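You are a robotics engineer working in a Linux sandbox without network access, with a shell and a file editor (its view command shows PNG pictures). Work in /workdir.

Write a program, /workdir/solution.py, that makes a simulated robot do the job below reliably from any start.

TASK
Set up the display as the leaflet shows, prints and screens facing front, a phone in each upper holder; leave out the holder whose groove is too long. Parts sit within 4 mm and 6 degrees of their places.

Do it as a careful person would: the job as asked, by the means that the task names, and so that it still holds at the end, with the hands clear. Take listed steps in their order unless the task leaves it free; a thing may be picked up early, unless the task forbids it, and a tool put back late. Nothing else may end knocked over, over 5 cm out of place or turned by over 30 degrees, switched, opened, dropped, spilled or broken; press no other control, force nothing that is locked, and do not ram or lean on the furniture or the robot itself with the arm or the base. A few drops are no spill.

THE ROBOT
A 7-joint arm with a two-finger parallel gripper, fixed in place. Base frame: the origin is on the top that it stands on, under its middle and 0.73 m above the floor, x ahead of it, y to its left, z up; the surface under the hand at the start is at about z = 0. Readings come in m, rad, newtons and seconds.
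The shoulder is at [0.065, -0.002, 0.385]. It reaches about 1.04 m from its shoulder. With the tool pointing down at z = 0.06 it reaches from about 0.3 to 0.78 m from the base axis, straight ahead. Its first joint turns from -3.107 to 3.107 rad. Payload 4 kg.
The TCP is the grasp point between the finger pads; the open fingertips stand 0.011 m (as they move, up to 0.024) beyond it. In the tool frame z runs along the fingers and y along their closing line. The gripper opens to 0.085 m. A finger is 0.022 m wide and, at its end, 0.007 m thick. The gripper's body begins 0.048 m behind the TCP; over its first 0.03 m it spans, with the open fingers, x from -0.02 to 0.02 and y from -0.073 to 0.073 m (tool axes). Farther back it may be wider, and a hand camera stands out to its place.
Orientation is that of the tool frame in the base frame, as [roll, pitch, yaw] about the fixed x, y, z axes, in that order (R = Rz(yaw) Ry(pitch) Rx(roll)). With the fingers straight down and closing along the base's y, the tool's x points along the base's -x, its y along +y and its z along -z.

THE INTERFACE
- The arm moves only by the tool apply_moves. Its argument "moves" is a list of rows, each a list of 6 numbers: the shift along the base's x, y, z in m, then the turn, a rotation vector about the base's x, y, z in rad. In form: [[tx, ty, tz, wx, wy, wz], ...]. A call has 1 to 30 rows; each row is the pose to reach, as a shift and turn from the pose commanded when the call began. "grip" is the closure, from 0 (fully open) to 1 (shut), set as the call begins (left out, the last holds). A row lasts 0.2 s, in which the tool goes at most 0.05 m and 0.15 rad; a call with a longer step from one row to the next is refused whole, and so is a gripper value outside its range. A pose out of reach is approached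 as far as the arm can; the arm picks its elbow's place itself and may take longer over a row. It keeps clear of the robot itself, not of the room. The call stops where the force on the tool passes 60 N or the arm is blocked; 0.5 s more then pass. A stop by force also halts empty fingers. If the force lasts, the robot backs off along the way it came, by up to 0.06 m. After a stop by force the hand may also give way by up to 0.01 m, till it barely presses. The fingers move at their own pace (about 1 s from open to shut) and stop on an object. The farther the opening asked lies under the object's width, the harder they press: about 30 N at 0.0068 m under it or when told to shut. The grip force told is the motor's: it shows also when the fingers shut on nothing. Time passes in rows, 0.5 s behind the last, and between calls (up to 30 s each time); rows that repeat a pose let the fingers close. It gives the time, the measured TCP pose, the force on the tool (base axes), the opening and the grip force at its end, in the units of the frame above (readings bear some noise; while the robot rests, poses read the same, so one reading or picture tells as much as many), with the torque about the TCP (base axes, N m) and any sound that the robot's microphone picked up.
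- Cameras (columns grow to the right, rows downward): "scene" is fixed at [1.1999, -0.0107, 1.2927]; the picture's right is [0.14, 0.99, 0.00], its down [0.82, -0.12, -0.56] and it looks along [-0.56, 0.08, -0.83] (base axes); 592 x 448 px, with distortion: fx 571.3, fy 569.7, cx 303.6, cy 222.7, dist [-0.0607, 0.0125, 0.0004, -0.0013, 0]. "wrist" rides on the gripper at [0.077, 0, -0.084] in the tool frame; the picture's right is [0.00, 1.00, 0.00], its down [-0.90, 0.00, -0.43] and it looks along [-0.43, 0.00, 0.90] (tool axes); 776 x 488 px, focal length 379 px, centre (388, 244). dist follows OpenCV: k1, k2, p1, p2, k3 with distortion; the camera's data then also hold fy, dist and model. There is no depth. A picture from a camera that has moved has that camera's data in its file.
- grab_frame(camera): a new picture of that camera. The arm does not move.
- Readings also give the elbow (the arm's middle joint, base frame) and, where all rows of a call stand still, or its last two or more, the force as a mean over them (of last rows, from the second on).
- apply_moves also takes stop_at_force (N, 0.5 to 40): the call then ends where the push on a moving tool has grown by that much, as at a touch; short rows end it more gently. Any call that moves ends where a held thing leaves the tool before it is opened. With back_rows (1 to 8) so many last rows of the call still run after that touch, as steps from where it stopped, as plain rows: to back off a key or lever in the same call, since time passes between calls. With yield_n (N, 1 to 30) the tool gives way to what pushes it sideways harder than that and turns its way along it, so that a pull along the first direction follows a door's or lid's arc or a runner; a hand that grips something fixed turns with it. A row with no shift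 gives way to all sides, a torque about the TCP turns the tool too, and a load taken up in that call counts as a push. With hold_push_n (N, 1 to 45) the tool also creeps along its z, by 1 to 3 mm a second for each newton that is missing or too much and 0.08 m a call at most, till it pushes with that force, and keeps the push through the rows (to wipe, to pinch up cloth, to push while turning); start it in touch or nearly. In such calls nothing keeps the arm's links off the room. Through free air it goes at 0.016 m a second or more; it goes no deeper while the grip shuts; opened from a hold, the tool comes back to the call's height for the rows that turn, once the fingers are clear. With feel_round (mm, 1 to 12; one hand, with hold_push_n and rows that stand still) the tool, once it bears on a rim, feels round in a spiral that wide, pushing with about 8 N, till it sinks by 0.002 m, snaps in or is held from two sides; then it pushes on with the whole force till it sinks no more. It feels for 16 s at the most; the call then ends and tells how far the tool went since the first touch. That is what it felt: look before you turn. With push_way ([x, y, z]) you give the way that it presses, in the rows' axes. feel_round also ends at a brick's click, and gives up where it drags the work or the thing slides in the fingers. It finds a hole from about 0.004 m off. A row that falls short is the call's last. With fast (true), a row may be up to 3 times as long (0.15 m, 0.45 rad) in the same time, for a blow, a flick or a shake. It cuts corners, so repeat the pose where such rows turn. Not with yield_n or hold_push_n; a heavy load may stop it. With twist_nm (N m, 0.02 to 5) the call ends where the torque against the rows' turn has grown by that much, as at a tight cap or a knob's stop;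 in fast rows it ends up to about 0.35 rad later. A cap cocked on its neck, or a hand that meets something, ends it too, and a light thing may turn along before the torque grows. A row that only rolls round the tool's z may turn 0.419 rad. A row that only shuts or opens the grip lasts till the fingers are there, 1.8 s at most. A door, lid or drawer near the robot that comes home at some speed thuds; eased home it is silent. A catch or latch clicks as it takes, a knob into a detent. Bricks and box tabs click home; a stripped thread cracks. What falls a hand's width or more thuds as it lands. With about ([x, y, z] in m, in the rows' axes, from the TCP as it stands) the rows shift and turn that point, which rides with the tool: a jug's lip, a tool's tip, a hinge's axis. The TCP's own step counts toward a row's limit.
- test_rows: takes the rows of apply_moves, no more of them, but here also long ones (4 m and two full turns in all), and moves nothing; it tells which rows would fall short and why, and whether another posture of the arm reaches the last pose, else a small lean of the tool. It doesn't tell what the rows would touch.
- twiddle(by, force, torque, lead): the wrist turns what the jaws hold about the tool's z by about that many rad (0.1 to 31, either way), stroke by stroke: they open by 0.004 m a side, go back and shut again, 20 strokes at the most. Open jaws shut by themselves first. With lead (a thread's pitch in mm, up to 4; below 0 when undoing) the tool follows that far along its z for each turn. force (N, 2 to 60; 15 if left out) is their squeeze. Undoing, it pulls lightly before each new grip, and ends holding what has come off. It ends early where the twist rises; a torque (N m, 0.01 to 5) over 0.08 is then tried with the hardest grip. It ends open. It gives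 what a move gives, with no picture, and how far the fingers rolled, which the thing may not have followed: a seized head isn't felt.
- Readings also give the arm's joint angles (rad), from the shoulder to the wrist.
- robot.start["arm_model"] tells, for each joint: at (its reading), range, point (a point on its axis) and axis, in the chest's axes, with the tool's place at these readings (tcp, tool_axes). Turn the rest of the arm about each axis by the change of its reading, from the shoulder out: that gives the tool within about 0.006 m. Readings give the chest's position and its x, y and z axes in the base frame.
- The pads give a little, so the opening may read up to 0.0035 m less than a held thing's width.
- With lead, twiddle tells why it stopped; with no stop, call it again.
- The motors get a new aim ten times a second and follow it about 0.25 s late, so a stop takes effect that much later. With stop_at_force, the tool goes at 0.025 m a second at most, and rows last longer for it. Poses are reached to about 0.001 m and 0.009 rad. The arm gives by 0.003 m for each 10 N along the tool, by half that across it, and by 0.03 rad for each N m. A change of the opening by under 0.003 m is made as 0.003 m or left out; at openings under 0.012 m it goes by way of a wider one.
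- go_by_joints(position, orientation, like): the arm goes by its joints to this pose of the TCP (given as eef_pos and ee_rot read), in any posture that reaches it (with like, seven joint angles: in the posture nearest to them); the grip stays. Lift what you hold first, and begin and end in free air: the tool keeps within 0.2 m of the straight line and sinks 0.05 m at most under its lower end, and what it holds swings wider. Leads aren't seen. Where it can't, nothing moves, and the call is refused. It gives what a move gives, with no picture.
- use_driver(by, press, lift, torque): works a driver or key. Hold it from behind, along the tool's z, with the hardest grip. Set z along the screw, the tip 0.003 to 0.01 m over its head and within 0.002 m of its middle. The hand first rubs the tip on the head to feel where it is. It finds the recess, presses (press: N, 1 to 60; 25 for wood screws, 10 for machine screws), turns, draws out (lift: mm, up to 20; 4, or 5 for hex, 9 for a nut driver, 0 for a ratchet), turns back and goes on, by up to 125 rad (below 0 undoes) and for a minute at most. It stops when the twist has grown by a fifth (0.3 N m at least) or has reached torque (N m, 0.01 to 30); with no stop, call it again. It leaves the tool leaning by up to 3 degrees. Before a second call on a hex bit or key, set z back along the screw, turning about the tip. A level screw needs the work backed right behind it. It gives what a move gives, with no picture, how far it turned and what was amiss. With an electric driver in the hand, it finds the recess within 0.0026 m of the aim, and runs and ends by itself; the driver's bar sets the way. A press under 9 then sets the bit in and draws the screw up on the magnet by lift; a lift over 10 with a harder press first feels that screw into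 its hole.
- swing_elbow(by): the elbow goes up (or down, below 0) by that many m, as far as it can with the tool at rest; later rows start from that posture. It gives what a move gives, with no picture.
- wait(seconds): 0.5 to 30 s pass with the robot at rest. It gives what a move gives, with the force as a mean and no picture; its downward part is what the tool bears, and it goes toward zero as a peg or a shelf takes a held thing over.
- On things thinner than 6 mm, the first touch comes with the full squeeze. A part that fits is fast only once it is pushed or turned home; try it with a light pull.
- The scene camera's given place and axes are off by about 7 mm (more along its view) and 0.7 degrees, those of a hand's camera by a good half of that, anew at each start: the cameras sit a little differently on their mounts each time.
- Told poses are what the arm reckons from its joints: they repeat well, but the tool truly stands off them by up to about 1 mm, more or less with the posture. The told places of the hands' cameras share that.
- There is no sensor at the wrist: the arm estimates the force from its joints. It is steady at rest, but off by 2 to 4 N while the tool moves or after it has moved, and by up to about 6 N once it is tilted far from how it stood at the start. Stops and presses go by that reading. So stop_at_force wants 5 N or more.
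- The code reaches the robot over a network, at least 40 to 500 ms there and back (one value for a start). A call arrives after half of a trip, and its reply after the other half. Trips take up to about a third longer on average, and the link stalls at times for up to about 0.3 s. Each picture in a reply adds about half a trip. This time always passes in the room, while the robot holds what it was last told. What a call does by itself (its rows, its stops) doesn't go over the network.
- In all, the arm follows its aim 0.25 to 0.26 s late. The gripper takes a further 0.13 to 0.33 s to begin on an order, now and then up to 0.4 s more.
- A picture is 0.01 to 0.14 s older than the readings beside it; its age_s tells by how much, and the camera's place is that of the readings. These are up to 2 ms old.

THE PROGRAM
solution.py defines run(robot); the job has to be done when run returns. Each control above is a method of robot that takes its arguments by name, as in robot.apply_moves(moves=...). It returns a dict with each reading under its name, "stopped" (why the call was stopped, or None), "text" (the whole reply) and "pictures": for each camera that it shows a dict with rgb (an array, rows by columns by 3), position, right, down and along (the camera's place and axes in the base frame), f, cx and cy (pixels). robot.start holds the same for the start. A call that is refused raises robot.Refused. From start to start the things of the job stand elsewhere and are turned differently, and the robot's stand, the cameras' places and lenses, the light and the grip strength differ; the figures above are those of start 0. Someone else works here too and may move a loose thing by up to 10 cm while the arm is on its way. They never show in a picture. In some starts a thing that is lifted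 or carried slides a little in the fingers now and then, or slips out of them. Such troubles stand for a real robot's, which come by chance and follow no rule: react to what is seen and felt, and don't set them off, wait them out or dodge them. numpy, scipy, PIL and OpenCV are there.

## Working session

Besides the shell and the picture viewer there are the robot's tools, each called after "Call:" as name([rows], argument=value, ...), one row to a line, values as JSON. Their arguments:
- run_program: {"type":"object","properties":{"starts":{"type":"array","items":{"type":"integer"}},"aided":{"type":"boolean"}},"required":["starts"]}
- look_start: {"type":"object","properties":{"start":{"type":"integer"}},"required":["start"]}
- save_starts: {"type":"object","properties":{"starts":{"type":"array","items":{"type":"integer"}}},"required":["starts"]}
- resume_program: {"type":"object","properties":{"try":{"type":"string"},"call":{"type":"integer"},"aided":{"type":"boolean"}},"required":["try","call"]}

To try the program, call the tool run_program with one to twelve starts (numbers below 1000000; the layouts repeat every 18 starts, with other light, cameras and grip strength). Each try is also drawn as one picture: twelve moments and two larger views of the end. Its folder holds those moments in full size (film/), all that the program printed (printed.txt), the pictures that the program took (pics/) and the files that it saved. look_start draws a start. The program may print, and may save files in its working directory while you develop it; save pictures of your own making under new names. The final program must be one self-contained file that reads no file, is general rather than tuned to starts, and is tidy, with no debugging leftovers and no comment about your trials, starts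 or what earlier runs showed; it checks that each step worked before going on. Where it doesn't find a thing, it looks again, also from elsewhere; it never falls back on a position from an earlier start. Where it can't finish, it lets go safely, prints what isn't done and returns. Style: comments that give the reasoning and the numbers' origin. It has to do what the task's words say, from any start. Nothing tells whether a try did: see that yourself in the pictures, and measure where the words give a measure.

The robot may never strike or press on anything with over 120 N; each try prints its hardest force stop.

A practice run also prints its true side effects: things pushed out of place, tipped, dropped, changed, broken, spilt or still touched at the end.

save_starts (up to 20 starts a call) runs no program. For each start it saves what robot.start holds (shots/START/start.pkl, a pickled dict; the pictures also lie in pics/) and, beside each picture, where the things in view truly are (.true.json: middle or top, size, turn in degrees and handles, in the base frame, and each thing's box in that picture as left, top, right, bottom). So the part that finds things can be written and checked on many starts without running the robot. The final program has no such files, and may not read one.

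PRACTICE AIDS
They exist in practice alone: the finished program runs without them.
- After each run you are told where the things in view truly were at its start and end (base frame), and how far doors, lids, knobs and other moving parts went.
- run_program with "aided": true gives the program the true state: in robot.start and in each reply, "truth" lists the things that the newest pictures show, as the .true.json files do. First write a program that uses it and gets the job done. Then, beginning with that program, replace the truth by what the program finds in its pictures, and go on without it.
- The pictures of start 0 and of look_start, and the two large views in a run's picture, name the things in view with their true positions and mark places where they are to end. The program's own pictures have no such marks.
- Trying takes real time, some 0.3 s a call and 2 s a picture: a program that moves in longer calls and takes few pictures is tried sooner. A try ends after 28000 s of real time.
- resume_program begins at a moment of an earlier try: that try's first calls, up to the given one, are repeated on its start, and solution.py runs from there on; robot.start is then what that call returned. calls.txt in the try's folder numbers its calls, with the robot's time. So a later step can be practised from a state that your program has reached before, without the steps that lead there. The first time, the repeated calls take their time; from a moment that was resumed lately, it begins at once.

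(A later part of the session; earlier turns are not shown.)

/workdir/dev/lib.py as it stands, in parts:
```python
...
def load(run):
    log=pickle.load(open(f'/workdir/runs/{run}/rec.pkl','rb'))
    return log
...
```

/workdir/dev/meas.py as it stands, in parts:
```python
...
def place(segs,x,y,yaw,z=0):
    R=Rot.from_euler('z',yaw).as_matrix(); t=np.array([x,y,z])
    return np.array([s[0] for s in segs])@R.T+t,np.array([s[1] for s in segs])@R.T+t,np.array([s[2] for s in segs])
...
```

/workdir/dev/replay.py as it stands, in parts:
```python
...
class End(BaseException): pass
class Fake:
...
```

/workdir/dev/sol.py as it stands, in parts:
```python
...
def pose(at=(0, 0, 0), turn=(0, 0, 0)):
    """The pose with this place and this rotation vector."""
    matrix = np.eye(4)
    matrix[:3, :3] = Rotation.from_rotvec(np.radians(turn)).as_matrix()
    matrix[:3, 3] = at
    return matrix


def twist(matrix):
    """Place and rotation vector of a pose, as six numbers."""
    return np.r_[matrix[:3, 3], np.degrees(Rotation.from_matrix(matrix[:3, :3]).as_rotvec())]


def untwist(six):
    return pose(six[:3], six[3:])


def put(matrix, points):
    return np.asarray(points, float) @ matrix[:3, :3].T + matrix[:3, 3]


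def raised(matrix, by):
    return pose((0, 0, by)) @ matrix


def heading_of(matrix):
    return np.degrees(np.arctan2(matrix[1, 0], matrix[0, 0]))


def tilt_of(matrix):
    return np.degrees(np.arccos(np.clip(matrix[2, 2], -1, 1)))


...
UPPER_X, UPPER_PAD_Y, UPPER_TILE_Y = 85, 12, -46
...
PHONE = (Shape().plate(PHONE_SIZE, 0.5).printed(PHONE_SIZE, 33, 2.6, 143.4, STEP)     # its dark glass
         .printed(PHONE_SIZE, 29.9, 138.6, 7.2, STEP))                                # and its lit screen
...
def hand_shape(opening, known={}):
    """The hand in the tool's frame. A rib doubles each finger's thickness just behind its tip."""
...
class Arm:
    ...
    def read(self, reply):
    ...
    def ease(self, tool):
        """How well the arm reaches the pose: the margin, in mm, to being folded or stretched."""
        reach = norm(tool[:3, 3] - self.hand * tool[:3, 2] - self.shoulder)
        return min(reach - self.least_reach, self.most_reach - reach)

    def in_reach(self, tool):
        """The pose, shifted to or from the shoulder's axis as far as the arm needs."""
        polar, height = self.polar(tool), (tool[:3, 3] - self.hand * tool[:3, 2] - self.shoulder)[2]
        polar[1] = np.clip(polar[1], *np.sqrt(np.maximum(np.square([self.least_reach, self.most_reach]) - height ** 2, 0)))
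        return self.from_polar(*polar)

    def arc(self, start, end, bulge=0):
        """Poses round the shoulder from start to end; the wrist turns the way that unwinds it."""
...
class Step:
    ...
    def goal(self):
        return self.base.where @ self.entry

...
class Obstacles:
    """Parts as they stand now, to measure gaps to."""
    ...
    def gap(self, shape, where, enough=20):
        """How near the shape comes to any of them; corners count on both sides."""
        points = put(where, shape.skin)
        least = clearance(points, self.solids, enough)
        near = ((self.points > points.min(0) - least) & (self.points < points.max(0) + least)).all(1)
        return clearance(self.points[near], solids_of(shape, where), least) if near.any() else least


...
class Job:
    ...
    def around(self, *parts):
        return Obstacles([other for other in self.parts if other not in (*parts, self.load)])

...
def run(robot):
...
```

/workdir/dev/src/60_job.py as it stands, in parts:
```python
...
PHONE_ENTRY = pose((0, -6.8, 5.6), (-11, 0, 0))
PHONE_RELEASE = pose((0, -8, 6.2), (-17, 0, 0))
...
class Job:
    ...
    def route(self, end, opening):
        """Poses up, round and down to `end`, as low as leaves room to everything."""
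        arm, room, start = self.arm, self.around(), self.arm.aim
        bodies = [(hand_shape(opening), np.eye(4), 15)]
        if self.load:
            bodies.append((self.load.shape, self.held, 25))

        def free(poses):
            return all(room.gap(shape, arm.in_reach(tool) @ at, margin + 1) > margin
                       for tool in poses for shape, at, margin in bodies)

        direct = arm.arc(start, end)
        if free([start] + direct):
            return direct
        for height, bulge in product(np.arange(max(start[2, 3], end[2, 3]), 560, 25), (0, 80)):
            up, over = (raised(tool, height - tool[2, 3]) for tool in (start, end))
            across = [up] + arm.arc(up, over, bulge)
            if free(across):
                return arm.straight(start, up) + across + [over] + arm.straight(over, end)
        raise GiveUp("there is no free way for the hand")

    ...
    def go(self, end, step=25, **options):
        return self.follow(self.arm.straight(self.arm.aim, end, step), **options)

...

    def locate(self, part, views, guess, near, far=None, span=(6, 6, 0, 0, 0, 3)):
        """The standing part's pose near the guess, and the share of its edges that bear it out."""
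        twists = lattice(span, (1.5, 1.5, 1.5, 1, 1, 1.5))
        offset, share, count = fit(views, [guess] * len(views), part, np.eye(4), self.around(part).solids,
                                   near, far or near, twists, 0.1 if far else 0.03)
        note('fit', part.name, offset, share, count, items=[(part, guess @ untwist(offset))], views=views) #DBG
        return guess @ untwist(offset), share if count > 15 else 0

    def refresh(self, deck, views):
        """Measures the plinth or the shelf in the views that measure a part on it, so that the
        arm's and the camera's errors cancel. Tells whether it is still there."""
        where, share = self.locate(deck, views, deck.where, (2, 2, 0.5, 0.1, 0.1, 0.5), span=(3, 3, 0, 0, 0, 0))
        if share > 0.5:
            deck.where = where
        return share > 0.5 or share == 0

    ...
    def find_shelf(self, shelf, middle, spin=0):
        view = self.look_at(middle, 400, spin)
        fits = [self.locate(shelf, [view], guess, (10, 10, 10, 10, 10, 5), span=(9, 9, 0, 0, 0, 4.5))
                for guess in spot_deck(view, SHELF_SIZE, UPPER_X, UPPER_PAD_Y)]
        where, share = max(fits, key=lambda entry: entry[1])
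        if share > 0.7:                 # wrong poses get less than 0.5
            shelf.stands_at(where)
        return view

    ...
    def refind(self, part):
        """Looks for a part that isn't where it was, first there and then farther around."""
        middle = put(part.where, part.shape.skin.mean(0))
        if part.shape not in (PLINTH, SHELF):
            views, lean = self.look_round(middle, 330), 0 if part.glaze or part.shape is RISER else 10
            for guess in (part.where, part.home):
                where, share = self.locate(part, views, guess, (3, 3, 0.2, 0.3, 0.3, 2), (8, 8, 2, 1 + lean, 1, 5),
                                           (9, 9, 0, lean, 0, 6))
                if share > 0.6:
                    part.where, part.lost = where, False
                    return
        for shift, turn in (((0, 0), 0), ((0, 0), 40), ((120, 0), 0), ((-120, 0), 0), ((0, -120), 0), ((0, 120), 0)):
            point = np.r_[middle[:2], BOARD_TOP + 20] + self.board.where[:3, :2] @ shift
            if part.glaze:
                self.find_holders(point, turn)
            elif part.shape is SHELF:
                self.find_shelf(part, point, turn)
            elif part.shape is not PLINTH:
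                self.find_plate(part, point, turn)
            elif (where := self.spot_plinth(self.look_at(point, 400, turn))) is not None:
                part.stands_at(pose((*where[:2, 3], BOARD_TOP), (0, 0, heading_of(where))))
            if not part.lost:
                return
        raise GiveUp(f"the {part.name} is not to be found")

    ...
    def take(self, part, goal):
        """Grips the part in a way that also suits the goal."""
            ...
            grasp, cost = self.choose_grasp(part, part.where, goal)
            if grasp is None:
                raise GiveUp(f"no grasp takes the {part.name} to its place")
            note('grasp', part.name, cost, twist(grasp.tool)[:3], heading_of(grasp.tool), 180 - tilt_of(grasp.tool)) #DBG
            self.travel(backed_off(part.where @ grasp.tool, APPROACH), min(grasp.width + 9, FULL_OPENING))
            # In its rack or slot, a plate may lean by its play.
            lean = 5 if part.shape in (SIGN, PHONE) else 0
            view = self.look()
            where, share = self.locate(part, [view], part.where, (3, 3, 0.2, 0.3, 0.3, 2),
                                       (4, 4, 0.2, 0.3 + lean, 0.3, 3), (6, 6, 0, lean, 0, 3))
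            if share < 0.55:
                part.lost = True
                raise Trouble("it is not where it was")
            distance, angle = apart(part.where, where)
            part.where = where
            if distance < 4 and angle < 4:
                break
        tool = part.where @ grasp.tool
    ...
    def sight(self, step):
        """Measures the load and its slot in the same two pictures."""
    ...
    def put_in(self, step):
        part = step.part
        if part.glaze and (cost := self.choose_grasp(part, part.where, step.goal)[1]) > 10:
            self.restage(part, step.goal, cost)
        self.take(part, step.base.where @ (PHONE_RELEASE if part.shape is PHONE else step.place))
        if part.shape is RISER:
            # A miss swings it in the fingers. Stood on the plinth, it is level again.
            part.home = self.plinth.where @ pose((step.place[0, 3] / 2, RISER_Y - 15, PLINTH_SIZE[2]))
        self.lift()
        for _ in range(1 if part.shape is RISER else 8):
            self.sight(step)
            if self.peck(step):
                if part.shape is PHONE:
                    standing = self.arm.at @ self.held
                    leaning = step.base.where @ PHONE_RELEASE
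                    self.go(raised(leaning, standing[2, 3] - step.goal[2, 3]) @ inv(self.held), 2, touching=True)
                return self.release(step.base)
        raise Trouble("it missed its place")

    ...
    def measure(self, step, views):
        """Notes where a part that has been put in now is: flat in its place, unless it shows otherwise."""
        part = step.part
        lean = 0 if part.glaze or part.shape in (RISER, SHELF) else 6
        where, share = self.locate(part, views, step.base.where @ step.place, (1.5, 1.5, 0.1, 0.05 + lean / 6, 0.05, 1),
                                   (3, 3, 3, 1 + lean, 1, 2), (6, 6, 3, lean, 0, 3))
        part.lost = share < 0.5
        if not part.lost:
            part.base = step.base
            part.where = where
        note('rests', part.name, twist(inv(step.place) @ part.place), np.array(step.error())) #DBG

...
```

```bash
cd /workdir/dev; cat src/30_vision.py; cat t19.py; cat hook.py; cat build.py; cat verdict.py
```

```text
# --------------------------------------------------------------------------------- vision

# The camera's told place on the tool (x to the picture's right, y down, z along the view).
TOLD_MOUNT = pose((77, 0, -85), (0, -25.5, 0)) @ pose(turn=(0, 0, 90))


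class View:
    """A picture of the hand's camera, with the pose and opening of the hand that took it."""

    def __init__(self, picture, opening, mount, balance=(1, 1, 1)):
        self.rgb = cv2.GaussianBlur(picture["rgb"].astype(np.float32), (0, 0), 0.6) * np.float32(balance)
        self.focal, self.centre = picture["f"], np.array([picture["cx"], picture["cy"]])
        told = np.eye(4)
        axes = np.column_stack([picture["right"], picture["down"], picture["along"]])
        told[:3, :3] = Rotation.from_matrix(axes).as_matrix()
        told[:3, 3] = np.array(picture["position"]) * 1000
        self.tool = told @ inv(TOLD_MOUNT)
        self.camera = self.tool @ mount
        self.fingers = solids_of(hand_shape(opening), self.tool)[:6]
        self.strengths, self.glazes, self.wood, self.load = {}, {}, [], []

    def project(self, points):
        """Pixels of points in the base frame; what is behind the camera lands far outside."""
        local = put(inv(self.camera), points)
        return self.focal * local[..., :2] / np.maximum(local[..., 2:], 1) + self.centre

    def shows(self, pixels, border=6):
        return ((pixels > border) & (pixels < np.array(self.rgb.shape[1::-1]) - 1 - border)).all(-1)

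    def cover(self, solids, grow=0):
        """The pixels that the solids cover."""
        mask = np.zeros(self.rgb.shape[:2], np.uint8)
        for solid in solids:
            pixels = np.clip(self.project(solid.corners), -20000, 20000)
            cv2.fillConvexPoly(mask, cv2.convexHull(np.round(pixels * 16).astype(np.int32)), 1, shift=4)
        return cv2.dilate(mask, np.ones((2 * grow + 1,) * 2, np.uint8)) > 0

    def image(self, glaze):
        """What edges are sought in: the picture, or its likeness to a holder's glaze."""
        return np.dstack([self.glaze(glaze) * 40 + 100] * 3) if glaze else self.rgb

    def edge_strengths(self, glaze):
        """For each of eight directions, how clear an edge is at each pixel (0 to 1)."""
        if glaze not in self.strengths:
            smooth = cv2.GaussianBlur(self.image(glaze), (0, 0), 1.0)
            level = cv2.blur(smooth.mean(2), (9, 9)) + (150 if glaze else 25)
            dx, dy = (cv2.Sobel(smooth, cv2.CV_32F, i, 1 - i) / 8 for i in (1, 0))
            xx, xy, yy = (dx * dx).sum(2), (dx * dy).sum(2), (dy * dy).sum(2)
            self.strengths[glaze] = []
            for angle in np.arange(8) * np.pi / 8:
                c, s = np.float32(np.cos(angle)), np.float32(np.sin(angle))
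                across = np.sqrt(np.abs(c * c * xx + 2 * c * s * xy + s * s * yy))
                along = np.sqrt(np.abs(s * s * xx - 2 * c * s * xy + c * c * yy))
                self.strengths[glaze].append(np.tanh(np.maximum(across - along, 0) / level * 16))
        return self.strengths[glaze]

    def glaze(self, colour):
        """How much each pixel looks like the colour: from -1 on wood over 0 on grey to 1.

        Ratios of the channels don't change with shade. Grey and all kinds of wood lie on one
        line in them; yellow is on one side of it, red and purple are on the other.
        """
        if colour not in self.glazes:
            level = np.log(self.rgb + 6)
            red, blue = level[..., 0] - level[..., 1], level[..., 2] - level[..., 1]
            aside, grey = red + 0.58 * blue, np.tanh((0.11 - np.hypot(red, blue)) / 0.04)
            if colour == "white":
                lit = level[..., 1] - np.percentile(level[::4, ::4, 1], 85) + 0.9    # felt is darker
                likeness = np.minimum(grey, np.tanh(lit / 0.15))
                likeness[~self.cover(self.wood) & (likeness > 0)] *= 0.1             # the table is grey too
                likeness = cv2.morphologyEx(likeness, cv2.MORPH_OPEN, np.ones((3, 3), np.uint8))
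            else:
                margin = {"yellow": np.minimum(-aside - 0.07, red + 0.03), "red": np.minimum(aside - 0.2, 0.12 - blue),
                          "purple": np.minimum(aside - 0.2, blue - 0.05)}[colour]
                likeness = np.maximum(np.tanh(margin / 0.06), (grey - 1) / 2)        # glare is grey
            self.glazes[colour] = cv2.morphologyEx(likeness, cv2.MORPH_CLOSE, np.ones((5, 5), np.uint8))
        return self.glazes[colour]


class Samples(namedtuple("Samples", "points pixels normals kinds weights")):
    """Points of a shape in its own frame, and where and which way they lie in a picture."""

    def only(self, chosen):
        return Samples(*(column[chosen] for column in self))


def edge_samples(view, shape, where):
    points = put(where, shape.edges[:, :3])
    pixels = view.project(points)
    along = view.project(put(where, shape.edges[:, :3] + shape.edges[:, 3:6])) - pixels
    length = norm(along, axis=1)
    normals = np.c_[-along[:, 1], along[:, 0]] / np.maximum(length, 0.25)[:, None]
    # Where a pad's wall faces the camera, the felt's edge and the rim can't be told apart.
    wall = ((pixels - view.project(points - (0, 0, PAD_DEPTH))) * normals).sum(1)
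    seen = view.shows(pixels) & (length > 0.25) & ((shape.edges[:, 6] != FELT) | (wall < 0.8))
    seen[seen] = ~hidden(points[seen], view.camera[:3, 3], solids_of(shape, where))
    return Samples(shape.edges[:, :3], pixels, normals, *shape.edges[:, 6:].T).only(seen)


def outline_samples(view, shape, where):
    points, normals = [], []
    for corners in shape.corners:
        pixels = view.project(put(where, corners)).astype(np.float32)
        ring = cv2.convexHull(pixels, returnPoints=False)[:, 0]
        for start, end in zip(ring, np.roll(ring, -1)):
            side = pixels[end] - pixels[start]
            count = int(min(norm(side) / 4 + 0.7, 25))
            for share in (np.arange(count) + 0.5) / max(count, 1):
                points.append(corners[start] + share * (corners[end] - corners[start]))
                normals.append(np.array([-side[1], side[0]]) / norm(side))
    points, normals = np.reshape(points, (-1, 3)), np.reshape(normals, (-1, 2))
    pixels = view.project(put(where, points))
    seen = view.shows(pixels)
    beside = np.round(pixels[seen] - 2.5 * normals[seen]).astype(int)
    seen[seen] = ~view.cover(solids_of(shape, where))[beside[:, 1], beside[:, 0]]
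    return Samples(points, pixels, normals, np.full(len(points), STEP), np.ones(len(points))).only(seen)


def visible(view, part, where, others):
    """The samples of the part's edges, or of a holder's outline, that nothing hides."""
    samples = (outline_samples if part.glaze else edge_samples)(view, part.shape, where)
    return samples.only(~hidden(put(where, samples.points), view.camera[:3, 3], view.fingers + view.load + others))


def crowded(pixels, normals, limit=3.0):
    """Which samples have a second edge so close beside them that the two blur into one."""
    offset = pixels[None] - pixels[:, None]
    across = np.abs((offset * normals[:, None]).sum(2))
    return ((across > 0.4) & (across < limit) & (norm(offset, axis=2) < 9)
            & (np.abs(normals @ normals.T) > 0.95)).any(1)


def snap(image, pixels, normals, kinds, reach):
    """How far along each normal the clearest edge of its kind lies, and whether there is one."""
    step, span = 0.25, 3
    offsets = np.arange(-reach - 3, reach + 3.01, step)
    tangents = np.c_[normals[:, 1], -normals[:, 0]]
    profile = 0
    for shift in (-1.5, -0.5, 0.5, 1.5):
        at = (pixels + shift * tangents)[:, None] + offsets[:, None] * normals[:, None]
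        profile = profile + cv2.remap(image, at.astype(np.float32), None, cv2.INTER_CUBIC,
                                      borderMode=cv2.BORDER_REPLICATE) / 4
    # Wood is bright in red and green; felt and shade are not, even where they glare.
    bright = profile[..., :2].sum(2) * 0.8

    def at(values, shift):
        return values[:, 11 + shift:len(offsets) - 11 + shift]

    rise = at(bright, span) - at(bright, -span)
    ridge = at(bright, 0) - (at(bright, 10) + at(bright, -10)) / 2
    change = norm(at(profile, span) - at(profile, -span), axis=2)
    strength = np.choose(kinds.astype(int)[:, None], [change, rise, ridge, rise])
    offsets = offsets[11:-11]
    peak = (strength[:, 1:-1] >= strength[:, :-2]) & (strength[:, 1:-1] >= strength[:, 2:])
    nearness = 1 - 0.5 * (offsets[1:-1] / reach) ** 2
    index = (strength[:, 1:-1] * peak * nearness).argmax(1) + 1
    rows = np.arange(len(index))
    before, top, after = (strength[rows, index + k] for k in (-1, 0, 1))
    between = np.clip((before - after) / np.minimum(2 * (before - 2 * top + after), -1e-6), -1, 1)
    return offsets[index] + step * between, peak[rows, index - 1] & (top > 1.5 + 0.04 * profile.mean((1, 2)))


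def match(view, part, where, others, reach):
    """The part's samples that are found in the picture, at their pixels there, and all tried."""
    tried = visible(view, part, where, others)
    if not part.glaze:
        tried = tried.only(~crowded(tried.pixels, tried.normals))
    if not len(tried.points):
        return tried, tried
    shift, found = snap(view.image(part.glaze), tried.pixels, tried.normals, tried.kinds, reach)
    return tried._replace(pixels=tried.pixels + shift[:, None] * tried.normals).only(found), tried


def slopes(view, frame, points, pixels, normals):
    """The matched points' misses in pixels, and how a twist in `frame` changes them."""
    to_camera = inv(view.camera) @ frame
    local = put(to_camera, points)
    flat = local[:, :2] / local[:, 2:]
    misses = ((view.focal * flat + view.centre - pixels) * normals).sum(1)
    pull = np.c_[normals, -(normals * flat).sum(1)] * view.focal / local[:, 2:] @ to_camera[:3, :3]
    return misses, np.c_[pull, np.radians(np.cross(points, pull))]


Fit = namedtuple("Fit", "offset share count")


def refine(views, frames, part, guess, others, spread, start=np.zeros(6), reaches=(4, 2.5, 1.5)):
    """Fits the part to the views, in each of which it stands near `frame @ guess`.

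    The frame is the hand for a held part, and the expected pose for one that stands.
    `spread` tells how far the part may be off along and about the frame's axes.
    Gives the twist found, the share of the edges that agree with it, and their samples' number.
    """
    spread, offset = np.maximum(spread, 1e-3), np.array(start, float)
    if part.glaze:                                  # its bumps are up to 1 mm high
        distance = norm((frames[0] @ guess - views[0].camera)[:3, 3])
        reaches = np.multiply(reaches, 1 + 0.7 * views[0].focal / distance)
    for reach in reaches:
        found, tried = zip(*[match(view, part, frame @ untwist(offset) @ guess, others, reach)
                             for view, frame in zip(views, frames)])
        if sum(len(each.points) for each in found) < 8:
            return Fit(offset, 0, 0)
        for _ in range(4):
            parts = [slopes(view, frame @ untwist(offset), put(guess, each.points), each.pixels, each.normals)
                     for view, frame, each in zip(views, frames, found)]
            misses, rates = (np.concatenate(column) for column in zip(*parts))
            # Seen from near, the drawing's own error of 0.15 mm outweighs the picture's.
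            weight = 1 / (1 + (misses / (reach / 3.5)) ** 2) / (0.5 + 0.25 * (rates[:, :3] ** 2).sum(1))
            step = np.linalg.solve(rates.T * weight @ rates + np.diag(spread ** -2.0),
                                   -rates.T @ (weight * misses) - offset / spread ** 2)
            offset = twist(untwist(offset) @ untwist(step))
    found, tried = (np.concatenate([each.weights for each in column]) for column in (found, tried))
    agree = np.abs(misses + rates @ step) < reach * 0.5 + 0.15 * norm(rates[:, :3], axis=1)
    return Fit(offset, found[agree].sum() / tried.sum(), len(tried))


def lattice(spans, steps):
    """All twists within the spans, at these steps."""
    return np.array(list(product(*[np.arange(-(span // step), span // step + 0.5) * step
                                   for span, step in zip(spans, steps)])))


def search(view, frame, part, guess, others, twists, slack=2, keep=3):
    """The twists at which the part's edges lie best on the picture's, within `slack` pixels."""
    samples = visible(view, part, frame @ guess, others)
    if len(samples.points) < 8:
        return []
    samples = samples.only(np.searchsorted(np.cumsum(samples.weights) / samples.weights.sum(), np.arange(0.005, 1, 0.01)))
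    points = put(guess, samples.points)
    direction = np.round(np.arctan2(*samples.normals.T[::-1]) / np.pi * 8).astype(int) % 8
    kernel = np.ones((2 * slack + 1,) * 2, np.uint8)
    maps = np.array([cv2.blur(cv2.dilate(each, kernel), (3, 3)) for each in view.edge_strengths(part.glaze)])
    turns = Rotation.from_rotvec(np.radians(twists[:, 3:])).as_matrix()
    pixels = view.project(put(frame, points @ turns.transpose(0, 2, 1) + twists[:, None, :3]))
    inside = view.shows(pixels, 1)
    column, row = np.where(inside[..., None], pixels + 0.5, 0).astype(int).transpose(2, 0, 1)
    score = np.where(inside, maps[direction, row, column], 0.3).mean(1)
    best = []
    for _ in range(keep):
        index = score.argmax()
        best.append(twists[index])
        score[norm(pixels - pixels[index], axis=2).mean(1) < 2 * slack] = -1
    return best


def fit(views, frames, part, guess, others, near, far, twists, margin):
    """The fit near the guess, unless one at another of the twists is better by the margin."""
    best = refine(views, frames, part, guess, others, near)
    needed = best.share + margin
    if needed < 1:
        for start in search(views[-1], frames[-1], part, guess, others, twists, keep=4):
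            if (other := refine(views, frames, part, guess, others, far, start)).share > needed:
                best, needed = other, other.share
    return best


def calibrate(views, part, poses):
    """The camera's true place on the tool, and the plinth's pose, from views of the plinth.

    `poses` are the plinth's as fitted to each view alone. The views are taken with the hand
    turned different ways, so they agree only with the true mount. Each view may also be off
    by the arm's own error, about 0.5 mm and 0.05 degrees.
    """
    matches = [match(view, part, where, [], 2)[0][:3] for view, where in zip(views, poses)]
    mount = inv(views[0].tool) @ views[0].camera
    plinth = pose((*poses[0][:2, 3], BOARD_TOP), (0, 0, heading_of(poses[0])))
    spread = np.r_[[8] * 3, [1] * 3, 50, 50, 0.2, 0.02, 0.02, 10, ([0.5] * 3 + [0.05] * 3) * len(views)]
    offset = np.zeros(len(spread))
    for scale in (50, 10, 2, 0.6, 0.6, 0.6):
        normal, pull = np.diag(spread ** -2.0), -offset / spread ** 2
        where = plinth @ untwist(offset[6:12])
        for k, (view, (points, pixels, normals)) in enumerate(zip(views, matches)):
            own = slice(12 + 6 * k, 18 + 6 * k)
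            view.camera = view.tool @ untwist(offset[own]) @ mount @ untwist(offset[:6])
            rates = np.zeros((len(points), len(spread)))
            misses, rates[:, 6:12] = slopes(view, where, points, pixels, normals)
            for columns, frame in ((slice(0, 6), view.camera), (own, view.tool)):
                rates[:, columns] = -slopes(view, frame, put(inv(frame) @ where, points), pixels, normals)[1]
            weight = 1 / (1 + (misses / scale) ** 2)
            normal += rates.T * weight @ rates
            pull -= rates.T @ (weight * misses)
        offset += np.linalg.solve(normal, pull)
    mount = mount @ untwist(offset[:6])
    for view in views:
        view.camera = view.tool @ mount
    return mount, plinth @ untwist(offset[6:12])


def from_above(view, image, height, middle, size, scale):
    """The image as a map of the plane z = height round `middle`, and where it is known."""
    steps = (np.arange(size) - (size - 1) / 2) * scale
    x, y = np.meshgrid(middle[0] + steps, middle[1] + steps)
    pixels = view.project(np.dstack([x, y, np.full_like(x, height)])).astype(np.float32)
    free = np.ones(image.shape[:2], np.float32)
    free[int(image.shape[0] * 0.6):] = 0                      # the fingers' part of the picture
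    free[:int(image.shape[0] * 0.8), int(view.centre[0] - 100):int(view.centre[0] + 100)] = 1
    return (cv2.remap(image, pixels, None, cv2.INTER_LINEAR),
            cv2.remap(free, pixels, None, cv2.INTER_NEAREST) > 0, np.dstack([x, y]))


def spot_deck(view, size, pad_x, pad_y, count=3):
    """Likely poses of the plinth or the shelf: orange wood with two grey pads at their distance."""
    scale, top = 4, BOARD_TOP + size[2]
    smooth = cv2.GaussianBlur(view.rgb, (0, 0), 1.5)
    warmth = (smooth[..., 0] - smooth[..., 2]) / (smooth[..., 0] + smooth[..., 2] + 60)
    eye, along = view.camera[:3, 3], view.camera[:3, 2]
    warmth, known, places = from_above(view, warmth, top, eye + along * (top - eye[2]) / along[2], 300, scale)
    warmth[~known] = np.median(warmth[known])
    half = 42
    x, y = np.meshgrid(*[np.arange(-half, half + 1.0) * scale] * 2)
    found = []
    for heading in range(0, 360, 4):
        u, v = put(pose(turn=(0, 0, -heading)), np.dstack([x, y, 0 * x])).transpose(2, 0, 1)[:2]
        wood = (np.abs(u) < size[0] / 2) & (np.abs(v) < size[1] / 2)
        pads = (np.abs(np.abs(u) - pad_x) < PAD[0] / 2) & (np.abs(v - pad_y) < PAD[1] / 2)
        rim = wood & (np.abs(np.abs(u) - pad_x) < PAD[0] / 2 + 25) & (np.abs(v - pad_y) < PAD[1] / 2 + 25) & ~pads
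        # Each pad has to stand out by itself, so the weaker of the two counts.
        score = np.minimum(*[cv2.filter2D(warmth, -1, np.float32((rim & side) / (rim & side).sum()
                                                                 - (pads & side) / (pads & side).sum()))
                             for side in (u < 0, u > 0)])
        row, column = np.unravel_index(score.argmax(), score.shape)
        found.append((score[row, column], pose((*places[row, column], BOARD_TOP), (0, 0, heading))))
    best = []
    for _, where in sorted(found, key=lambda entry: -entry[0]):
        if all(apart(where, other)[0] > 30 or apart(where, other)[1] > 15 for other in best):
            best.append(where)
    return best[:count]


def spot_colour(views, colour, middle, count):
    """Likely places of holders: where all views that show a spot see the colour there."""
    scale, total, weight = 4, 0, 0.3
    for view in views:
        likeness, known, places = from_above(view, view.glaze(colour), BOARD_TOP + 20, middle, 300, scale)
        total, weight = total + likeness * known, weight + known
    score = cv2.GaussianBlur(np.float32(total / weight), (0, 0), 15 / scale)
    found = []
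    while len(found) < count and score.max() > 0.2:
        place = places[np.unravel_index(score.argmax(), score.shape)]
        found.append(pose((*place, BOARD_TOP)))
        score[norm(places - place, axis=2) < 50] = -1
    return found


def evidence(view, colour, where, others):
    """The likeness to the colour, but 0 where the fingers or other things are in front."""
    eye = view.camera[:3, 3]
    nearer = [solid for solid in others
              if solid.radius < 120 and norm(solid.middle - eye) < norm(where[:3, 3] - eye) - 30]
    return view.glaze(colour) * ~view.cover(view.fingers + nearer, 2)


def search_outline(views, colour, shape, guesses, others, span=18):
    """For each guess, the shift along the table at which the shape covers most of the colour."""
    shifts = lattice((span, span, 0), (2, 2, 1))
    maps = [cv2.copyMakeBorder(evidence(view, colour, guesses[0], others), *[80] * 4, cv2.BORDER_CONSTANT)
            for view in views]
    found = []
    for guess in guesses:
        solids, score = solids_of(shape, guess), np.zeros(len(shifts))
        middle = np.mean([solid.middle for solid in solids], axis=0)
        for view, likeness in zip(views, maps):
            cover = view.cover(solids).astype(np.uint8)
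            x, y, width, height = cv2.boundingRect(cover)
            if width:
                sums = cv2.matchTemplate(likeness[y:y + height + 160, x:x + width + 160],
                                         np.float32(cover[y:y + height, x:x + width]), cv2.TM_CCORR)
                column, row = np.clip(view.project(middle + shifts) - view.project(middle) + 80.5, 0, 160).astype(int).T
                score += sums[row, column]
        found.append((score.max(), pose(shifts[score.argmax()]) @ guess))
    return [where for _, where in sorted(found, key=lambda entry: -entry[0])]


def covered(views, colour, shape, where, others):
    """The sum of the evidence under the shape, and the number of pixels that bear on it."""
    values = np.concatenate([evidence(view, colour, where, others)[view.cover(solids_of(shape, where))]
                             for view in views])
    return values.sum(), np.count_nonzero(values)


from replay import *
f=Fake(load('028_start33')); sol.CALLS[0]=lambda:f.i
orig=Job.route
def route(self,end,opening):
    try: return orig(self,end,opening)
    except GiveUp:
        arm=self.arm; start=arm.aim; room=self.around()
        print('start',twist(start),arm.polar(start),arm.ease(start)); print('end',twist(end),arm.polar(end),arm.ease(end))
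        for h in np.arange(max(start[2,3],end[2,3]),560,25):
            up,over=(raised(t,h-t[2,3]) for t in (start,end)); ac=[up]+arm.arc(up,over)
            print(round(h),'ease',round(min(arm.ease(t) for t in ac)),round(arm.ease(up)),'gaps',{p.name:round(g) for p in self.parts if (g:=min(Obstacles([p]).gap(hand_shape(opening),arm.in_reach(t),17) for t in ac))<16},{p.name:round(g) for p in self.parts if self.load and p is not self.load and (g:=min(Obstacles([p]).gap(self.load.shape,arm.in_reach(t)@self.held,27) for t in ac))<26})
        raise End('x')
Job.route=route
try: sol.run(f)
except End: pass
import pickle as _pickle, time as _time, traceback as _tb
class _Recorder:
    def __init__(s, robot):
        s._r=robot; s.start=robot.start; s.Refused=robot.Refused; s.log=[('start',{},s._slim(robot.start))]; s.truth={}
    def _slim(s,r):
        r=dict(r)
        if r.get('pictures'):
            r['pictures']={c:dict(p,rgb=cv2.imencode('.png',p['rgb'])[1]) for c,p in r['pictures'].items()}
        return r
    def __getattr__(s,name):
        def call(**kw):
            try: r=getattr(s._r,name)(**kw)
            except s.Refused as e:
                s.log.append((name,kw,{'refused':str(e)})); note('REFUSED',str(e)[:200]); raise
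            s.log.append((name,kw,s._slim(r)))
            if r.get('stopped') and 'as much as was asked' not in r['stopped']: note('STOP',r['stopped'][:200])
            for l in r.get('text','').split('\n'):
                if 'sound' in l or 'hear' in l: note('SOUND',l[:150])
            if 'elbow' in r and r['elbow'][2]<.5: note('LOW ELBOW',np.degrees(r['joint angles']))
            return r
        return call
_run=run
def run(robot):
    global RECORDER
    rec=RECORDER=_Recorder(robot); NOTES.clear(); CALLS[0]=lambda:len(rec.log)-1
    np.set_printoptions(suppress=True,precision=2,linewidth=200)
    try: _run(rec)
    except Exception: print(_tb.format_exc()[-500:])
    finally:
        _pickle.dump(rec.log,open('rec.pkl','wb')); open('notes.txt','w').write('\n'.join(NOTES)+'\n')
import sys,glob,re
src=''.join(open(f).read() for f in sorted(glob.glob('/workdir/dev/src/*.py')))
dbg=src+'\n\n'+open('/workdir/dev/note.py').read()
open('/workdir/dev/sol.py','w').write(dbg)
if sys.argv[1:]:
    src=dbg
    for f in sys.argv[1:]: src+='\n\n'+open('/workdir/dev/'+f).read()
else:
    src=''.join(l for l in src.splitlines(True) if '#DBG' not in l)
open('/workdir/solution.py','w').write(src.rstrip()+'\n')
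"""verdict.py runs...: the last truth seen of each thing, relative to the plinth; and the run's notable notes"""
from lib import *
import re,os
WANT=[('display riser',135,63.5,61.5),('display riser',-135,63.5,61.5),('display shelf',0,63.5,112),('green sign',0,63.5,165),
 ('yellow phone holder',-85,75.5,125),('purple phone holder',85,75.5,125),('white phone holder',-60,-50,47.5),('red phone holder',60,-50,47.5),
 ('yellow name tile',-85,17.5,114),('purple name tile',85,17.5,114),('white name tile',-60,-108,37),('red name tile',60,-108,37),('dummy phone',-85,90,179),('dummy phone',85,90,179)]
for run in sys.argv[1:]:
    log=load(run); seen=[t for n,k,r in log for t in r.get('truth') or []]
    pl=[t for t in seen if t['name']=='display plinth'][-1]; K=inv(pose((*np.array(pl['centre'][:2])*1e3,0),(0,0,pl['yaw'])))
    out=[]
    for name,x,y,z in WANT:
        c=[(t,put(K,np.array(t['centre'])*1e3)-(x,y,z)) for t in seen if t['name']==name]
        c=[e for e in c if name not in('display riser','dummy phone') or norm(e[1])<60]
        if not c: out.append(f'{name} MISSING'); continue
        t,d=c[-1]; yaw=(t['yaw']-pl['yaw']+45)%90-45; tilt=t['tilt']-(20 if 'dummy' in name else 0)
        if norm(d)>2.4 or abs(yaw)>2 or abs(tilt)>2: out.append(f'{name} {d.round(1)} yaw {yaw:.0f} tilt {t["tilt"]}')
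    print('==',run,len(log),'; '.join(out) or 'all within 2.4 mm / 2 deg')
    for l in open(f'/workdir/runs/{run}/notes.txt'):
        if re.search('TROUBLE|STOP|SOUND|REFUSED|LOW EL',l): print('   ',l.strip()[:150])
```

```bash
cd /workdir/dev; python3 build.py hook.py; time python3 t19.py 2>&1 | tail -20; cat replay.py
```

```text
start [ 346.8  -485.42   99.97    4.92  139.48   12.99] [ -80.52  530.88   99.97   41.11    2.05 -103.52] 189.85736803333702
end [228.65  -9.88 185.57 104.37 103.81 -37.65] [ 49.1  256.72 185.57 -26.18  30.14  40.59] 16.27869056780122
186 ease 16 191 gaps {} {'robot': -12, 'riser': 10}
211 ease 21 189 gaps {} {'robot': -12, 'riser': 14}
236 ease 28 186 gaps {} {'robot': -12}
261 ease 37 181 gaps {} {'robot': -12}
286 ease 48 176 gaps {} {'robot': -12}
311 ease 61 169 gaps {} {'robot': -12}
336 ease 75 162 gaps {} {'robot': -12}
361 ease 90 153 gaps {} {'robot': -12}
386 ease 107 143 gaps {} {'robot': -12}
411 ease 124 133 gaps {} {'robot': -12}
436 ease 121 121 gaps {} {'robot': -12}
461 ease 109 109 gaps {} {'robot': -12}
486 ease 96 96 gaps {} {'robot': -12}
511 ease 83 83 gaps {} {'robot': -12}
536 ease 68 68 gaps {} {'robot': -2}
"""replay.py run [regex] [cols] [scale]: replays a recorded run through the present code; draws notes that match"""
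import re
from lib import *
class End(BaseException): pass
class Fake:
    class Refused(Exception): pass
    def __init__(s,log): s.log=log; s.i=0; s.start=s.fat(log[0][2])
    def fat(s,r):
        r=dict(r)
        if r.get('pictures'): r['pictures']={c:pic(p) for c,p in r['pictures'].items()}
        return r
    def __getattr__(s,name):
        def call(**kw):
            if s.i+1>=len(s.log): raise End('log over')
            n,k,r=s.log[s.i+1]
            if n!=name:
                if name=='test_rows': return {'every row is in reach':True}
                if name=='apply_moves' and s.last is not None and s.loose: return s.last
                if s.loose:
                    while s.log[s.i+1][0]!=name:
                        s.i+=1
                        if s.i+1>=len(s.log): raise End('log over')
                    n,k,r=s.log[s.i+1]
                else: raise End(f'call {s.i+1}: {name} for {n}')
            s.i+=1
            if 'refused' in r: raise s.Refused(r['refused'])
            if name=='apply_moves': s.last=r
            return s.fat(r)
        return call
    last=None; loose=True
_init=View.__init__
def init(self,p,*a,**k): _init(self,p,*a,**k); self.raw=p['rgb']
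View.__init__=init
def overlay(v,items,scale,size):
    im=draw(v,[(p.shape,w,(0,255,0)) for p,w in items],scale)
    p,w=items[0]; c=v.project(put(w,np.concatenate(p.shape.corners))); c=np.clip(c,0,(776,488)); c=(c.min(0)+c.max(0))/2
    return crop(im,c,*size,scale)
if __name__=='__main__':
    f=Fake(load(sys.argv[1])); sol.CALLS[0]=lambda:f.i
    pat=sys.argv[2] if len(sys.argv)>2 else '$^'; cols=int(sys.argv[3]) if len(sys.argv)>3 else 3; scale=float(sys.argv[4]) if len(sys.argv)>4 else 1.2
    stop=int(sys.argv[5]) if len(sys.argv)>5 else 1e9
    ims=[]
    def show(t,items,views):
        if f.i>stop: raise End('stop')
        if re.search(pat,t):
            print(t)
            for v in views or []:
                im=overlay(v,items,scale,(1560//cols,int(1560//cols*.8))) if items else cv2.resize(v.raw[:,:,::-1],(1560//cols,int(1560//cols*.8)))
                cv2.putText(im,t[:30],(3,14),0,.5,(0,255,255),1); ims.append(im)
    sol.SHOW[0]=show
    t0=time.time()
    try: sol.run(f)
    except End as e: print('END',e)
    print('cpu',round(time.time()-t0))
    if ims: sheet(ims,cols)
real	0m28.077s
user	0m28.812s
sys	0m0.152s
```

```bash
cd /workdir/dev; cat > t22.py <<'E'
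from replay import *
f=Fake(load('028_start33')); sol.CALLS[0]=lambda:f.i
orig=Job.route
def route(self,end,opening):
    try: return orig(self,end,opening)
    except GiveUp:
        arm=self.arm; start=arm.aim; room=self.around()
        for b in (0,80,120,160,240):
          for h in np.arange(max(start[2,3],end[2,3]),330,50):
            up,over=(raised(t,h-t[2,3]) for t in (start,end)); ac=[up]+arm.arc(up,over,b)
            print(b,round(h),'ease',round(min(arm.ease(t) for t in ac)),'gaps',{p.name:round(g) for p in self.parts if (g:=min(Obstacles([p]).gap(hand_shape(opening),arm.in_reach(t),17) for t in ac))<16},{p.name:round(g) for p in self.parts if self.load and p is not self.load and (g:=min(Obstacles([p]).gap(self.load.shape,arm.in_reach(t)@self.held,27) for t in ac))<26})
        for t in [up]+arm.arc(up,over,0): print(np.round(twist(t)[:3]), round(heading_of(t@self.held)), round(tilt_of(t@self.held)))
        raise End('x')
Job.route=route
try: sol.run(f)
except End: pass
E
python3 t22.py | tail -70
```

```text
120 286 ease 48 gaps {} {}
160 186 ease 16 gaps {} {'riser': 24, 'phone': 22}
160 236 ease 28 gaps {} {}
160 286 ease 48 gaps {} {}
240 186 ease 16 gaps {} {'phone': 22}
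240 236 ease 28 gaps {} {}
240 286 ease 46 gaps {} {}
[ 347. -485.  286.] 180 10
[ 358. -469.  286.] -176 9
[ 369. -452.  286.] -172 8
[ 379. -435.  286.] -168 7
[ 388. -419.  286.] -164 7
[ 396. -402.  286.] -160 7
[ 403. -385.  286.] -156 7
[ 409. -368.  286.] -152 7
[ 415. -351.  286.] -147 7
[ 420. -334.  286.] -143 8
[ 424. -317.  286.] -139 9
[ 427. -301.  286.] -135 10
[ 429. -284.  286.] -131 11
[ 431. -268.  286.] -127 12
[ 432. -253.  286.] -122 13
[ 432. -237.  286.] -118 14
[ 431. -222.  286.] -114 14
[ 430. -207.  286.] -109 15
[ 429. -193.  286.] -105 16
[ 427. -179.  286.] -101 17
[ 424. -166.  286.] -96 18
[ 421. -153.  286.] -92 18
[ 417. -140.  286.] -87 19
[ 413. -128.  286.] -83 20
[ 408. -116.  286.] -78 20
[ 403. -105.  286.] -74 21
[398. -95. 286.] -69 21
[392. -85. 286.] -64 21
[387. -76. 286.] -60 22
[380. -67. 286.] -55 22
[374. -58. 286.] -51 22
[368. -51. 286.] -46 22
[361. -43. 286.] -41 22
[355. -37. 286.] -37 22
[348. -30. 286.] -32 22
[341. -25. 286.] -27 22
[334. -20. 286.] -23 22
[328. -15. 286.] -18 22
[321. -11. 286.] -13 22
[314.  -7. 286.] -9 22
[308.  -4. 286.] -4 21
[302.  -1. 286.] 0 21
[295.   1. 286.] 5 20
[289.   3. 286.] 9 20
[284.   4. 286.] 14 19
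[278.   5. 286.] 18 18
[273.   6. 286.] 23 18
[268.   7. 286.] 27 17
[263.   7. 286.] 32 16
[258.   7. 286.] 36 15
[254.   6. 286.] 40 14
[250.   6. 286.] 44 14
[246.   5. 286.] 49 13
[243.   4. 286.] 53 11
[240.   2. 286.] 57 10
[238.   1. 286.] 61 9
[235.  -0. 286.] 65 8
[233.  -2. 286.] 70 7
[232.  -3. 286.] 74 6
[230.  -5. 286.] 78 4
[230.  -7. 286.] 82 3
[229.  -8. 286.] 86 1
[229. -10. 286.] 90 0
```

```bash
cd /workdir/dev; cat > t23.py <<'E'
from lib import *
import glob,os
for run in sorted(os.path.basename(d) for d in glob.glob('/workdir/runs/02[3-9]_start*')+glob.glob('/workdir/runs/03*_start*')):
    if sys.argv[1:] and not any(run.startswith(a) for a in sys.argv[1:]): continue
    try: log=load(run)
    except Exception: continue
    seen=[t for n,k,r in log for t in r.get('truth') or []]
    if not seen: continue
    pl=[t for t in seen if t['name']=='display plinth'][-1]; K=inv(pose((*np.array(pl['centre'][:2])*1e3,0),(0,0,pl['yaw'])))
    def last(name,x,y,z):
        c=[put(K,np.array(t['centre'])*1e3)-(x,y,z) for t in seen if t['name']==name]
        c=[e for e in c if norm(e)<30]
        return c[-1] if c else np.full(3,np.nan)
    o=[last('yellow phone holder',-85,75.5,125),last('dummy phone',-85,90,179),last('purple phone holder',85,75.5,125),last('dummy phone',85,90,179),last('white phone holder',-60,-50,47.5),last('red phone holder',60,-50,47.5),last('display shelf',0,63.5,112)]
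    if not np.isnan(o[0][0]): print(run,*[np.round(e[:2],1) for e in o])
E
python3 t23.py
```

```text
024_start10 [-1.3 -0.5] [nan nan] [ 0.6 -2.7] [nan nan] [-0.1 -1.6] [-0.6 -0.9] [-0.  -1.3]
024_start12 [-1.3  0.9] [nan nan] [-0.9 -2.7] [nan nan] [-0.1 -1.6] [-0.6 -0.9] [-1.4 -1.3]
024_start3 [-0.6  1.6] [nan nan] [-0.9  0.2] [nan nan] [-0.8  0.5] [-1.3 -0.2] [-0.7  0.8]
026_start12 [-0.6 -4.1] [-0.6 -4.4] [ 1.3 -6.2] [-0.1 -5.1] [-0.1 -1.6] [-0.6 -0.9] [-0.7 -0.6]
026_start22 [-2.  -2.5] [-3. -3.] [-0.  -2.5] [ -0. -26.] [ 0. -2.] [ 0. -1.] [-0.  -1.5]
026_start27 [-1.  -1.5] [-0. -1.] [ 3.  -6.5] [ 2. -6.] [ 1. -1.] [1. 0.] [ 1.  -0.5]
026_start35 [-2.  -4.5] [-3. -4.] [ 1.  -4.5] [-2. -3.] [ 0. -2.] [0. 2.] [-0.  -1.5]
028_start12 [-2.   0.2] [-2.  -0.2] [ 1.3 -2. ] [ 1.3 -0.9] [ 0.6 -0.9] [-0.6 -0.9] [ 0.  -1.3]
028_start19 [-2.   0.2] [-2.7  0.5] [-0.1  0.9] [-1.6  1.9] [-0.8 -0.9] [ 0.1 -0.2] [-0.7 -0.6]
028_start23 [-1.  -1.5] [-2. -1.] [ 2.  -1.5] [1. 0.] [ 0. -2.] [ 0. -1.] [-0.  -1.5]
028_start24 [-0.6  0.2] [-0.6 -0.2] [ 0.6 -1.3] [ 0.6 -0.2] [-0.1 -1.6] [ 0.8 -0.9] [-0.  -1.3]
028_start26 [-1.3 -0.5] [ 0.9 -0.2] [0.6 1.6] [-2.3  2.6] [-0.1 -1.6] [-2.  -0.9] [-0.  -1.3]
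```

```bash
cd /workdir/dev; python3 - <<'E'
import re
p='src/60_job.py'; s=open(p).read()
def rep(a,b,n=1):
    global s
    assert s.count(a)==n,(a,s.count(a))
    s=s.replace(a,b)
rep("560, 25), (0, 80)):","560, 25), (0, 80, 160)):")
rep('''    def locate(self, part, views, guess, near, far=None, span=(6, 6, 0, 0, 0, 3)):
        """The standing part's pose near the guess, and the share of its edges that bear it out."""
''','''    def locate(self, part, views, guess, near, far=None, span=(6, 6, 0, 0, 0, 3)):
        """The standing part's pose near the guess, the share of its edges that bear it out,
        and the number of their samples that are in sight."""
''')
rep("return guess @ untwist(offset), share if count > 15 else 0","return guess @ untwist(offset), share * (count > 15), count")
rep('''Tells whether it is still there."""
        where, share = self.locate(deck''','''Tells whether it is still there, as far as is seen."""
        where, share, count = self.locate(deck''')
rep("return share > 0.5 or share == 0","return share > 0.5 or count < 80")
rep("where, share = max(fits, key=lambda entry: entry[1])","where, share, _ = max(fits, key=lambda entry: entry[1])")
rep('''                where, share = self.locate(part, views, guess, (3, 3, 0.2, 0.3, 0.3, 2), (8, 8, 2, 1 + lean, 1, 5),
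                                           (9, 9, 0, lean, 0, 6))''','''                where, share, _ = self.locate(part, views, guess, (3, 3, 0.2, 0.3, 0.3, 2),
                                              (8, 8, 2, 1 + lean, 1, 5), (9, 9, 0, lean, 0, 6))''')
rep('''            where, share = self.locate(part, [view], part.where, (3, 3, 0.2, 0.3, 0.3, 2),
                                       (4, 4''','''            where, share, _ = self.locate(part, [view], part.where, (3, 3, 0.2, 0.3, 0.3, 2),
                                          (4, 4''')
rep('''        where, share = self.locate(part, views, step.base.where @ step.place, (1.5, 1.5, 0.1, 0.05 + lean / 6, 0.05, 1),
                                   (3, 3, 3, 1 + lean, 1, 2), (6, 6, 3, lean, 0, 3))''','''        where, share, _ = self.locate(part, views, step.base.where @ step.place,
                                      (1.5, 1.5, 0.1, 0.05 + lean / 6, 0.05, 1), (3, 3, 3, 1 + lean, 1, 2),
                                      (6, 6, 3, lean, 0, 3))''')
rep('''        self.take(part, step.base.where @ (PHONE_RELEASE if part.shape is PHONE else step.place))
''','''        tip = np.eye(4)                 # what the part does between going in and being let go
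        if part.shape is PHONE:
            # Along the groove, the holder's pad tells its middle about as well as a picture does.
            x = step.base.place[0, 3]
            step.entry = pose(((np.sign(x) * UPPER_X - x) / 2, 0, 0)) @ PHONE_ENTRY
            tip = inv(PHONE_ENTRY) @ PHONE_RELEASE
        self.take(part, step.goal @ tip)
''')
rep('''                    standing = self.arm.at @ self.held
                    leaning = step.base.where @ PHONE_RELEASE
                    self.go(raised(leaning, standing[2, 3] - step.goal[2, 3]) @ inv(self.held), 2, touching=True)
''','''                    felt = (self.arm.at @ self.held - step.goal)[2, 3]
                    self.go(raised(step.goal @ tip, felt) @ inv(self.held), 2, touching=True)
''')
open(p,'w').write(s)
E
python3 build.py hook.py; grep -n "count" src/60_job.py | head -20; grep -h "fit display\|fit plinth\|fit shelf" ../runs/028_start*/notes.txt | awk '{print $NF}' | sort -n | awk '{a[NR]=$1} END{print NR, a[1],a[int(NR*.02)],a[int(NR*.05)],a[int(NR*.1)],a[int(NR*.25)],a[int(NR*.5)]}'; grep -h "fit plinth\|fit shelf" ../runs/028_start*/notes.txt | awk '$(NF-1)<0.65' | head -30
```

```text
107:        offset, share, count = fit(views, [guess] * len(views), part, np.eye(4), self.around(part).solids,
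109:        note('fit', part.name, offset, share, count, items=[(part, guess @ untwist(offset))], views=views) #DBG
110:        return guess @ untwist(offset), share * (count > 15), count
115:        where, share, count = self.locate(deck, views, deck.where, (2, 2, 0.5, 0.1, 0.1, 0.5), span=(3, 3, 0, 0, 0, 0))
118:        return share > 0.5 or count < 80
125:                offset, share, count = refine([view], [guess], part, np.eye(4), [], (10, 10, 10, 1, 1, 3), start,
127:                note('plinth', offset, share, count) #DBG
129:                if share > 0.8 and count > 200:
218:                    offset, share, count = refine(views, [where] * 3, part, np.eye(4), others.solids, (4, 4, 0.2, 0.5, 0.3, 5))
219:                    found.append((share * (count > 100), where @ untwist(offset)))
443:        offset, share, count = fit([view], [view.tool @ upright], part, inv(upright) @ self.held, self.around().solids,
448:        note('held', part.name, offset, share, count, items=[(part, view.tool @ self.held)], views=[view]) #DBG
228 16 39 97 170 239 340
24 fit shelf [-0.51 1.23 -1.19 1.66 1.00 -2.00] 0.32 411
24 fit shelf [-5.15 -0.93 0.73 1.13 -0.94 -5.34] 0.19 486
24 fit shelf [1.76 0.53 -1.18 1.51 0.54 0.90] 0.45 550
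24 fit shelf [-0.99 6.07 0.06 0.72 -0.20 -4.84] 0.24 553
26 fit shelf [3.60 -2.00 5.52 -14.1 -0.40 -0.15] 0.44 548
26 fit shelf [-0.13 9.77 -0.76 1.84 -1.97 -4.91] 0.21 550
79 fit plinth [0.13 -0.59 0.06 -0.00 -0.01 -0.13] 0.33 34
107 fit plinth [0.34 -0.64 0.09 -0.01 -0.01 -0.01] 0.29 37
24 fit shelf [2.98 11.5 4.60 4.76 -1.67 -3.09] 0.38 549
24 fit shelf [1.57 9.47 0.44 2.14 -0.98 5.00] 0.24 551
24 fit shelf [-1.40 -2.02 1.04 -6.30 -0.65 0.02] 0.26 553
24 fit shelf [1.38 6.40 0.54 0.93 -0.96 4.22] 0.20 545
24 fit shelf [0.76 -4.09 0.09 -12.0 0.02 0.19] 0.29 404
24 fit shelf [-1.88 -8.32 -1.64 -1.38 -1.53 -4.99] 0.25 465
```

```bash
cd /workdir/dev; cat exp5.py; cat note.py; cat events.py
```

```text
def _run(robot):
    job=Job(robot); job.find_plinth(); job.survey()
    parts=[s.part for s in job.steps if s.part.shape in (TILE,SIGN,PHONE)]
    for rnd in range(7):
        for part in list(parts):
            try:
                w=part.where; job.take(part,w); w=part.where; t=job.arm.aim
                job.go(raised(t,50),8); job.follow(job.arm.straight(job.arm.aim,raised(t,150))+job.arm.straight(raised(t,150),pose(-60*job.board.where[:3,1])@raised(t,150)))
                job.go(raised(t,150)); job.go(raised(t,75)); job.measure_load(job.look())
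                for k in range(5):
                    job.go(raised(w,40 if part.shape is not TILE else 14)@inv(job.held),8); job.go(raised(w,-4)@pose((0,(0,.6,-.6,1.2,-1.2)[k],0))@inv(job.held),2,touching=True,stop_at_force=8)
                    if (job.arm.at@job.held)[2,3]-w[2,3]<3: break
                job.release(job.board); part.where=w
            except Trouble as e:
                job.arm.grip(85); job.arm.go(raised(job.arm.aim,80)); job.look(); parts.remove(part); job.load=None
                print(rnd,part.name,e,CALLS[0]())
NOTES=[]; SHOW=[None]; CALLS=[lambda:0]
def note(*a,items=None,views=None):
    def f(x):
        if isinstance(x,(float,np.floating)): return f'{x:.2f}'
        if isinstance(x,np.ndarray): return '['+' '.join(f'{v:.2f}' if abs(v)<10 else f'{v:.1f}' for v in x.ravel())+']'
        return str(x)
    NOTES.append(f'{CALLS[0]()} '+' '.join(f(x) for x in a))
    if SHOW[0]: SHOW[0](NOTES[-1],items,views)
"""events.py runs...: what the truth shows: things that moved on their own, slid or fell"""
from lib import *
for run in sys.argv[1:]:
    log=load(run); known=[]; tool=None; print('==',run,len(log))
    for i,(n,k,r) in enumerate(log):
        if 'ee_rot' in r:
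            tool=np.eye(4); tool[:3,:3]=Rotation.from_euler('xyz',r['ee_rot']).as_matrix(); tool[:3,3]=np.array(r['eef_pos'])*1e3; gf=r['grip_force']; w=r['width']*1e3
        for t in r.get('truth') or []:
            p=np.array(t['centre'])*1e3; c=[o for o in known if o['name']==t['name'] and o['i']<i]
            if t['name'] in ('display riser','dummy phone') and sum(o['name']==t['name'] for o in known)<2 and (not c or norm(c[0]['p']-p)>20) : c=[]
            rel=put(inv(tool),p); held=gf>10 and norm(rel)<90
            if not c: known.append(dict(name=t['name'],p=p,yaw=t['yaw'],tilt=t['tilt'],i=i,rel=rel,gf=gf,near=norm(rel))); continue
            o=min(c,key=lambda o:min(norm(o['p']-p),norm(o['rel']-rel) if o['gf']>10 and o['near']<90 else 1e9))
            moved=norm(o['p']-p)>2.5 or abs(wrapped(o['yaw']-t['yaw']))>2.5 or abs(o['tilt']-t['tilt'])>2.5
            if moved:
                if o['gf']>10 and o['near']<90:
                    if norm(rel-o['rel'])>2.2: print(' ',i,'IN HAND',t['name'],(rel-o['rel']).round(1),'w',round(w,1),'z',p[2],'tilt',o['tilt'],t['tilt'])
                else: print(' ',i,'MOVED',t['name'],o['p'],o['yaw'],o['tilt'],'->',p,t['yaw'],t['tilt'],'hand at',round(o['near']),round(norm(rel)))
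            o.update(p=p,yaw=t['yaw'],tilt=t['tilt'],i=i,rel=rel,gf=gf,near=norm(rel))
```

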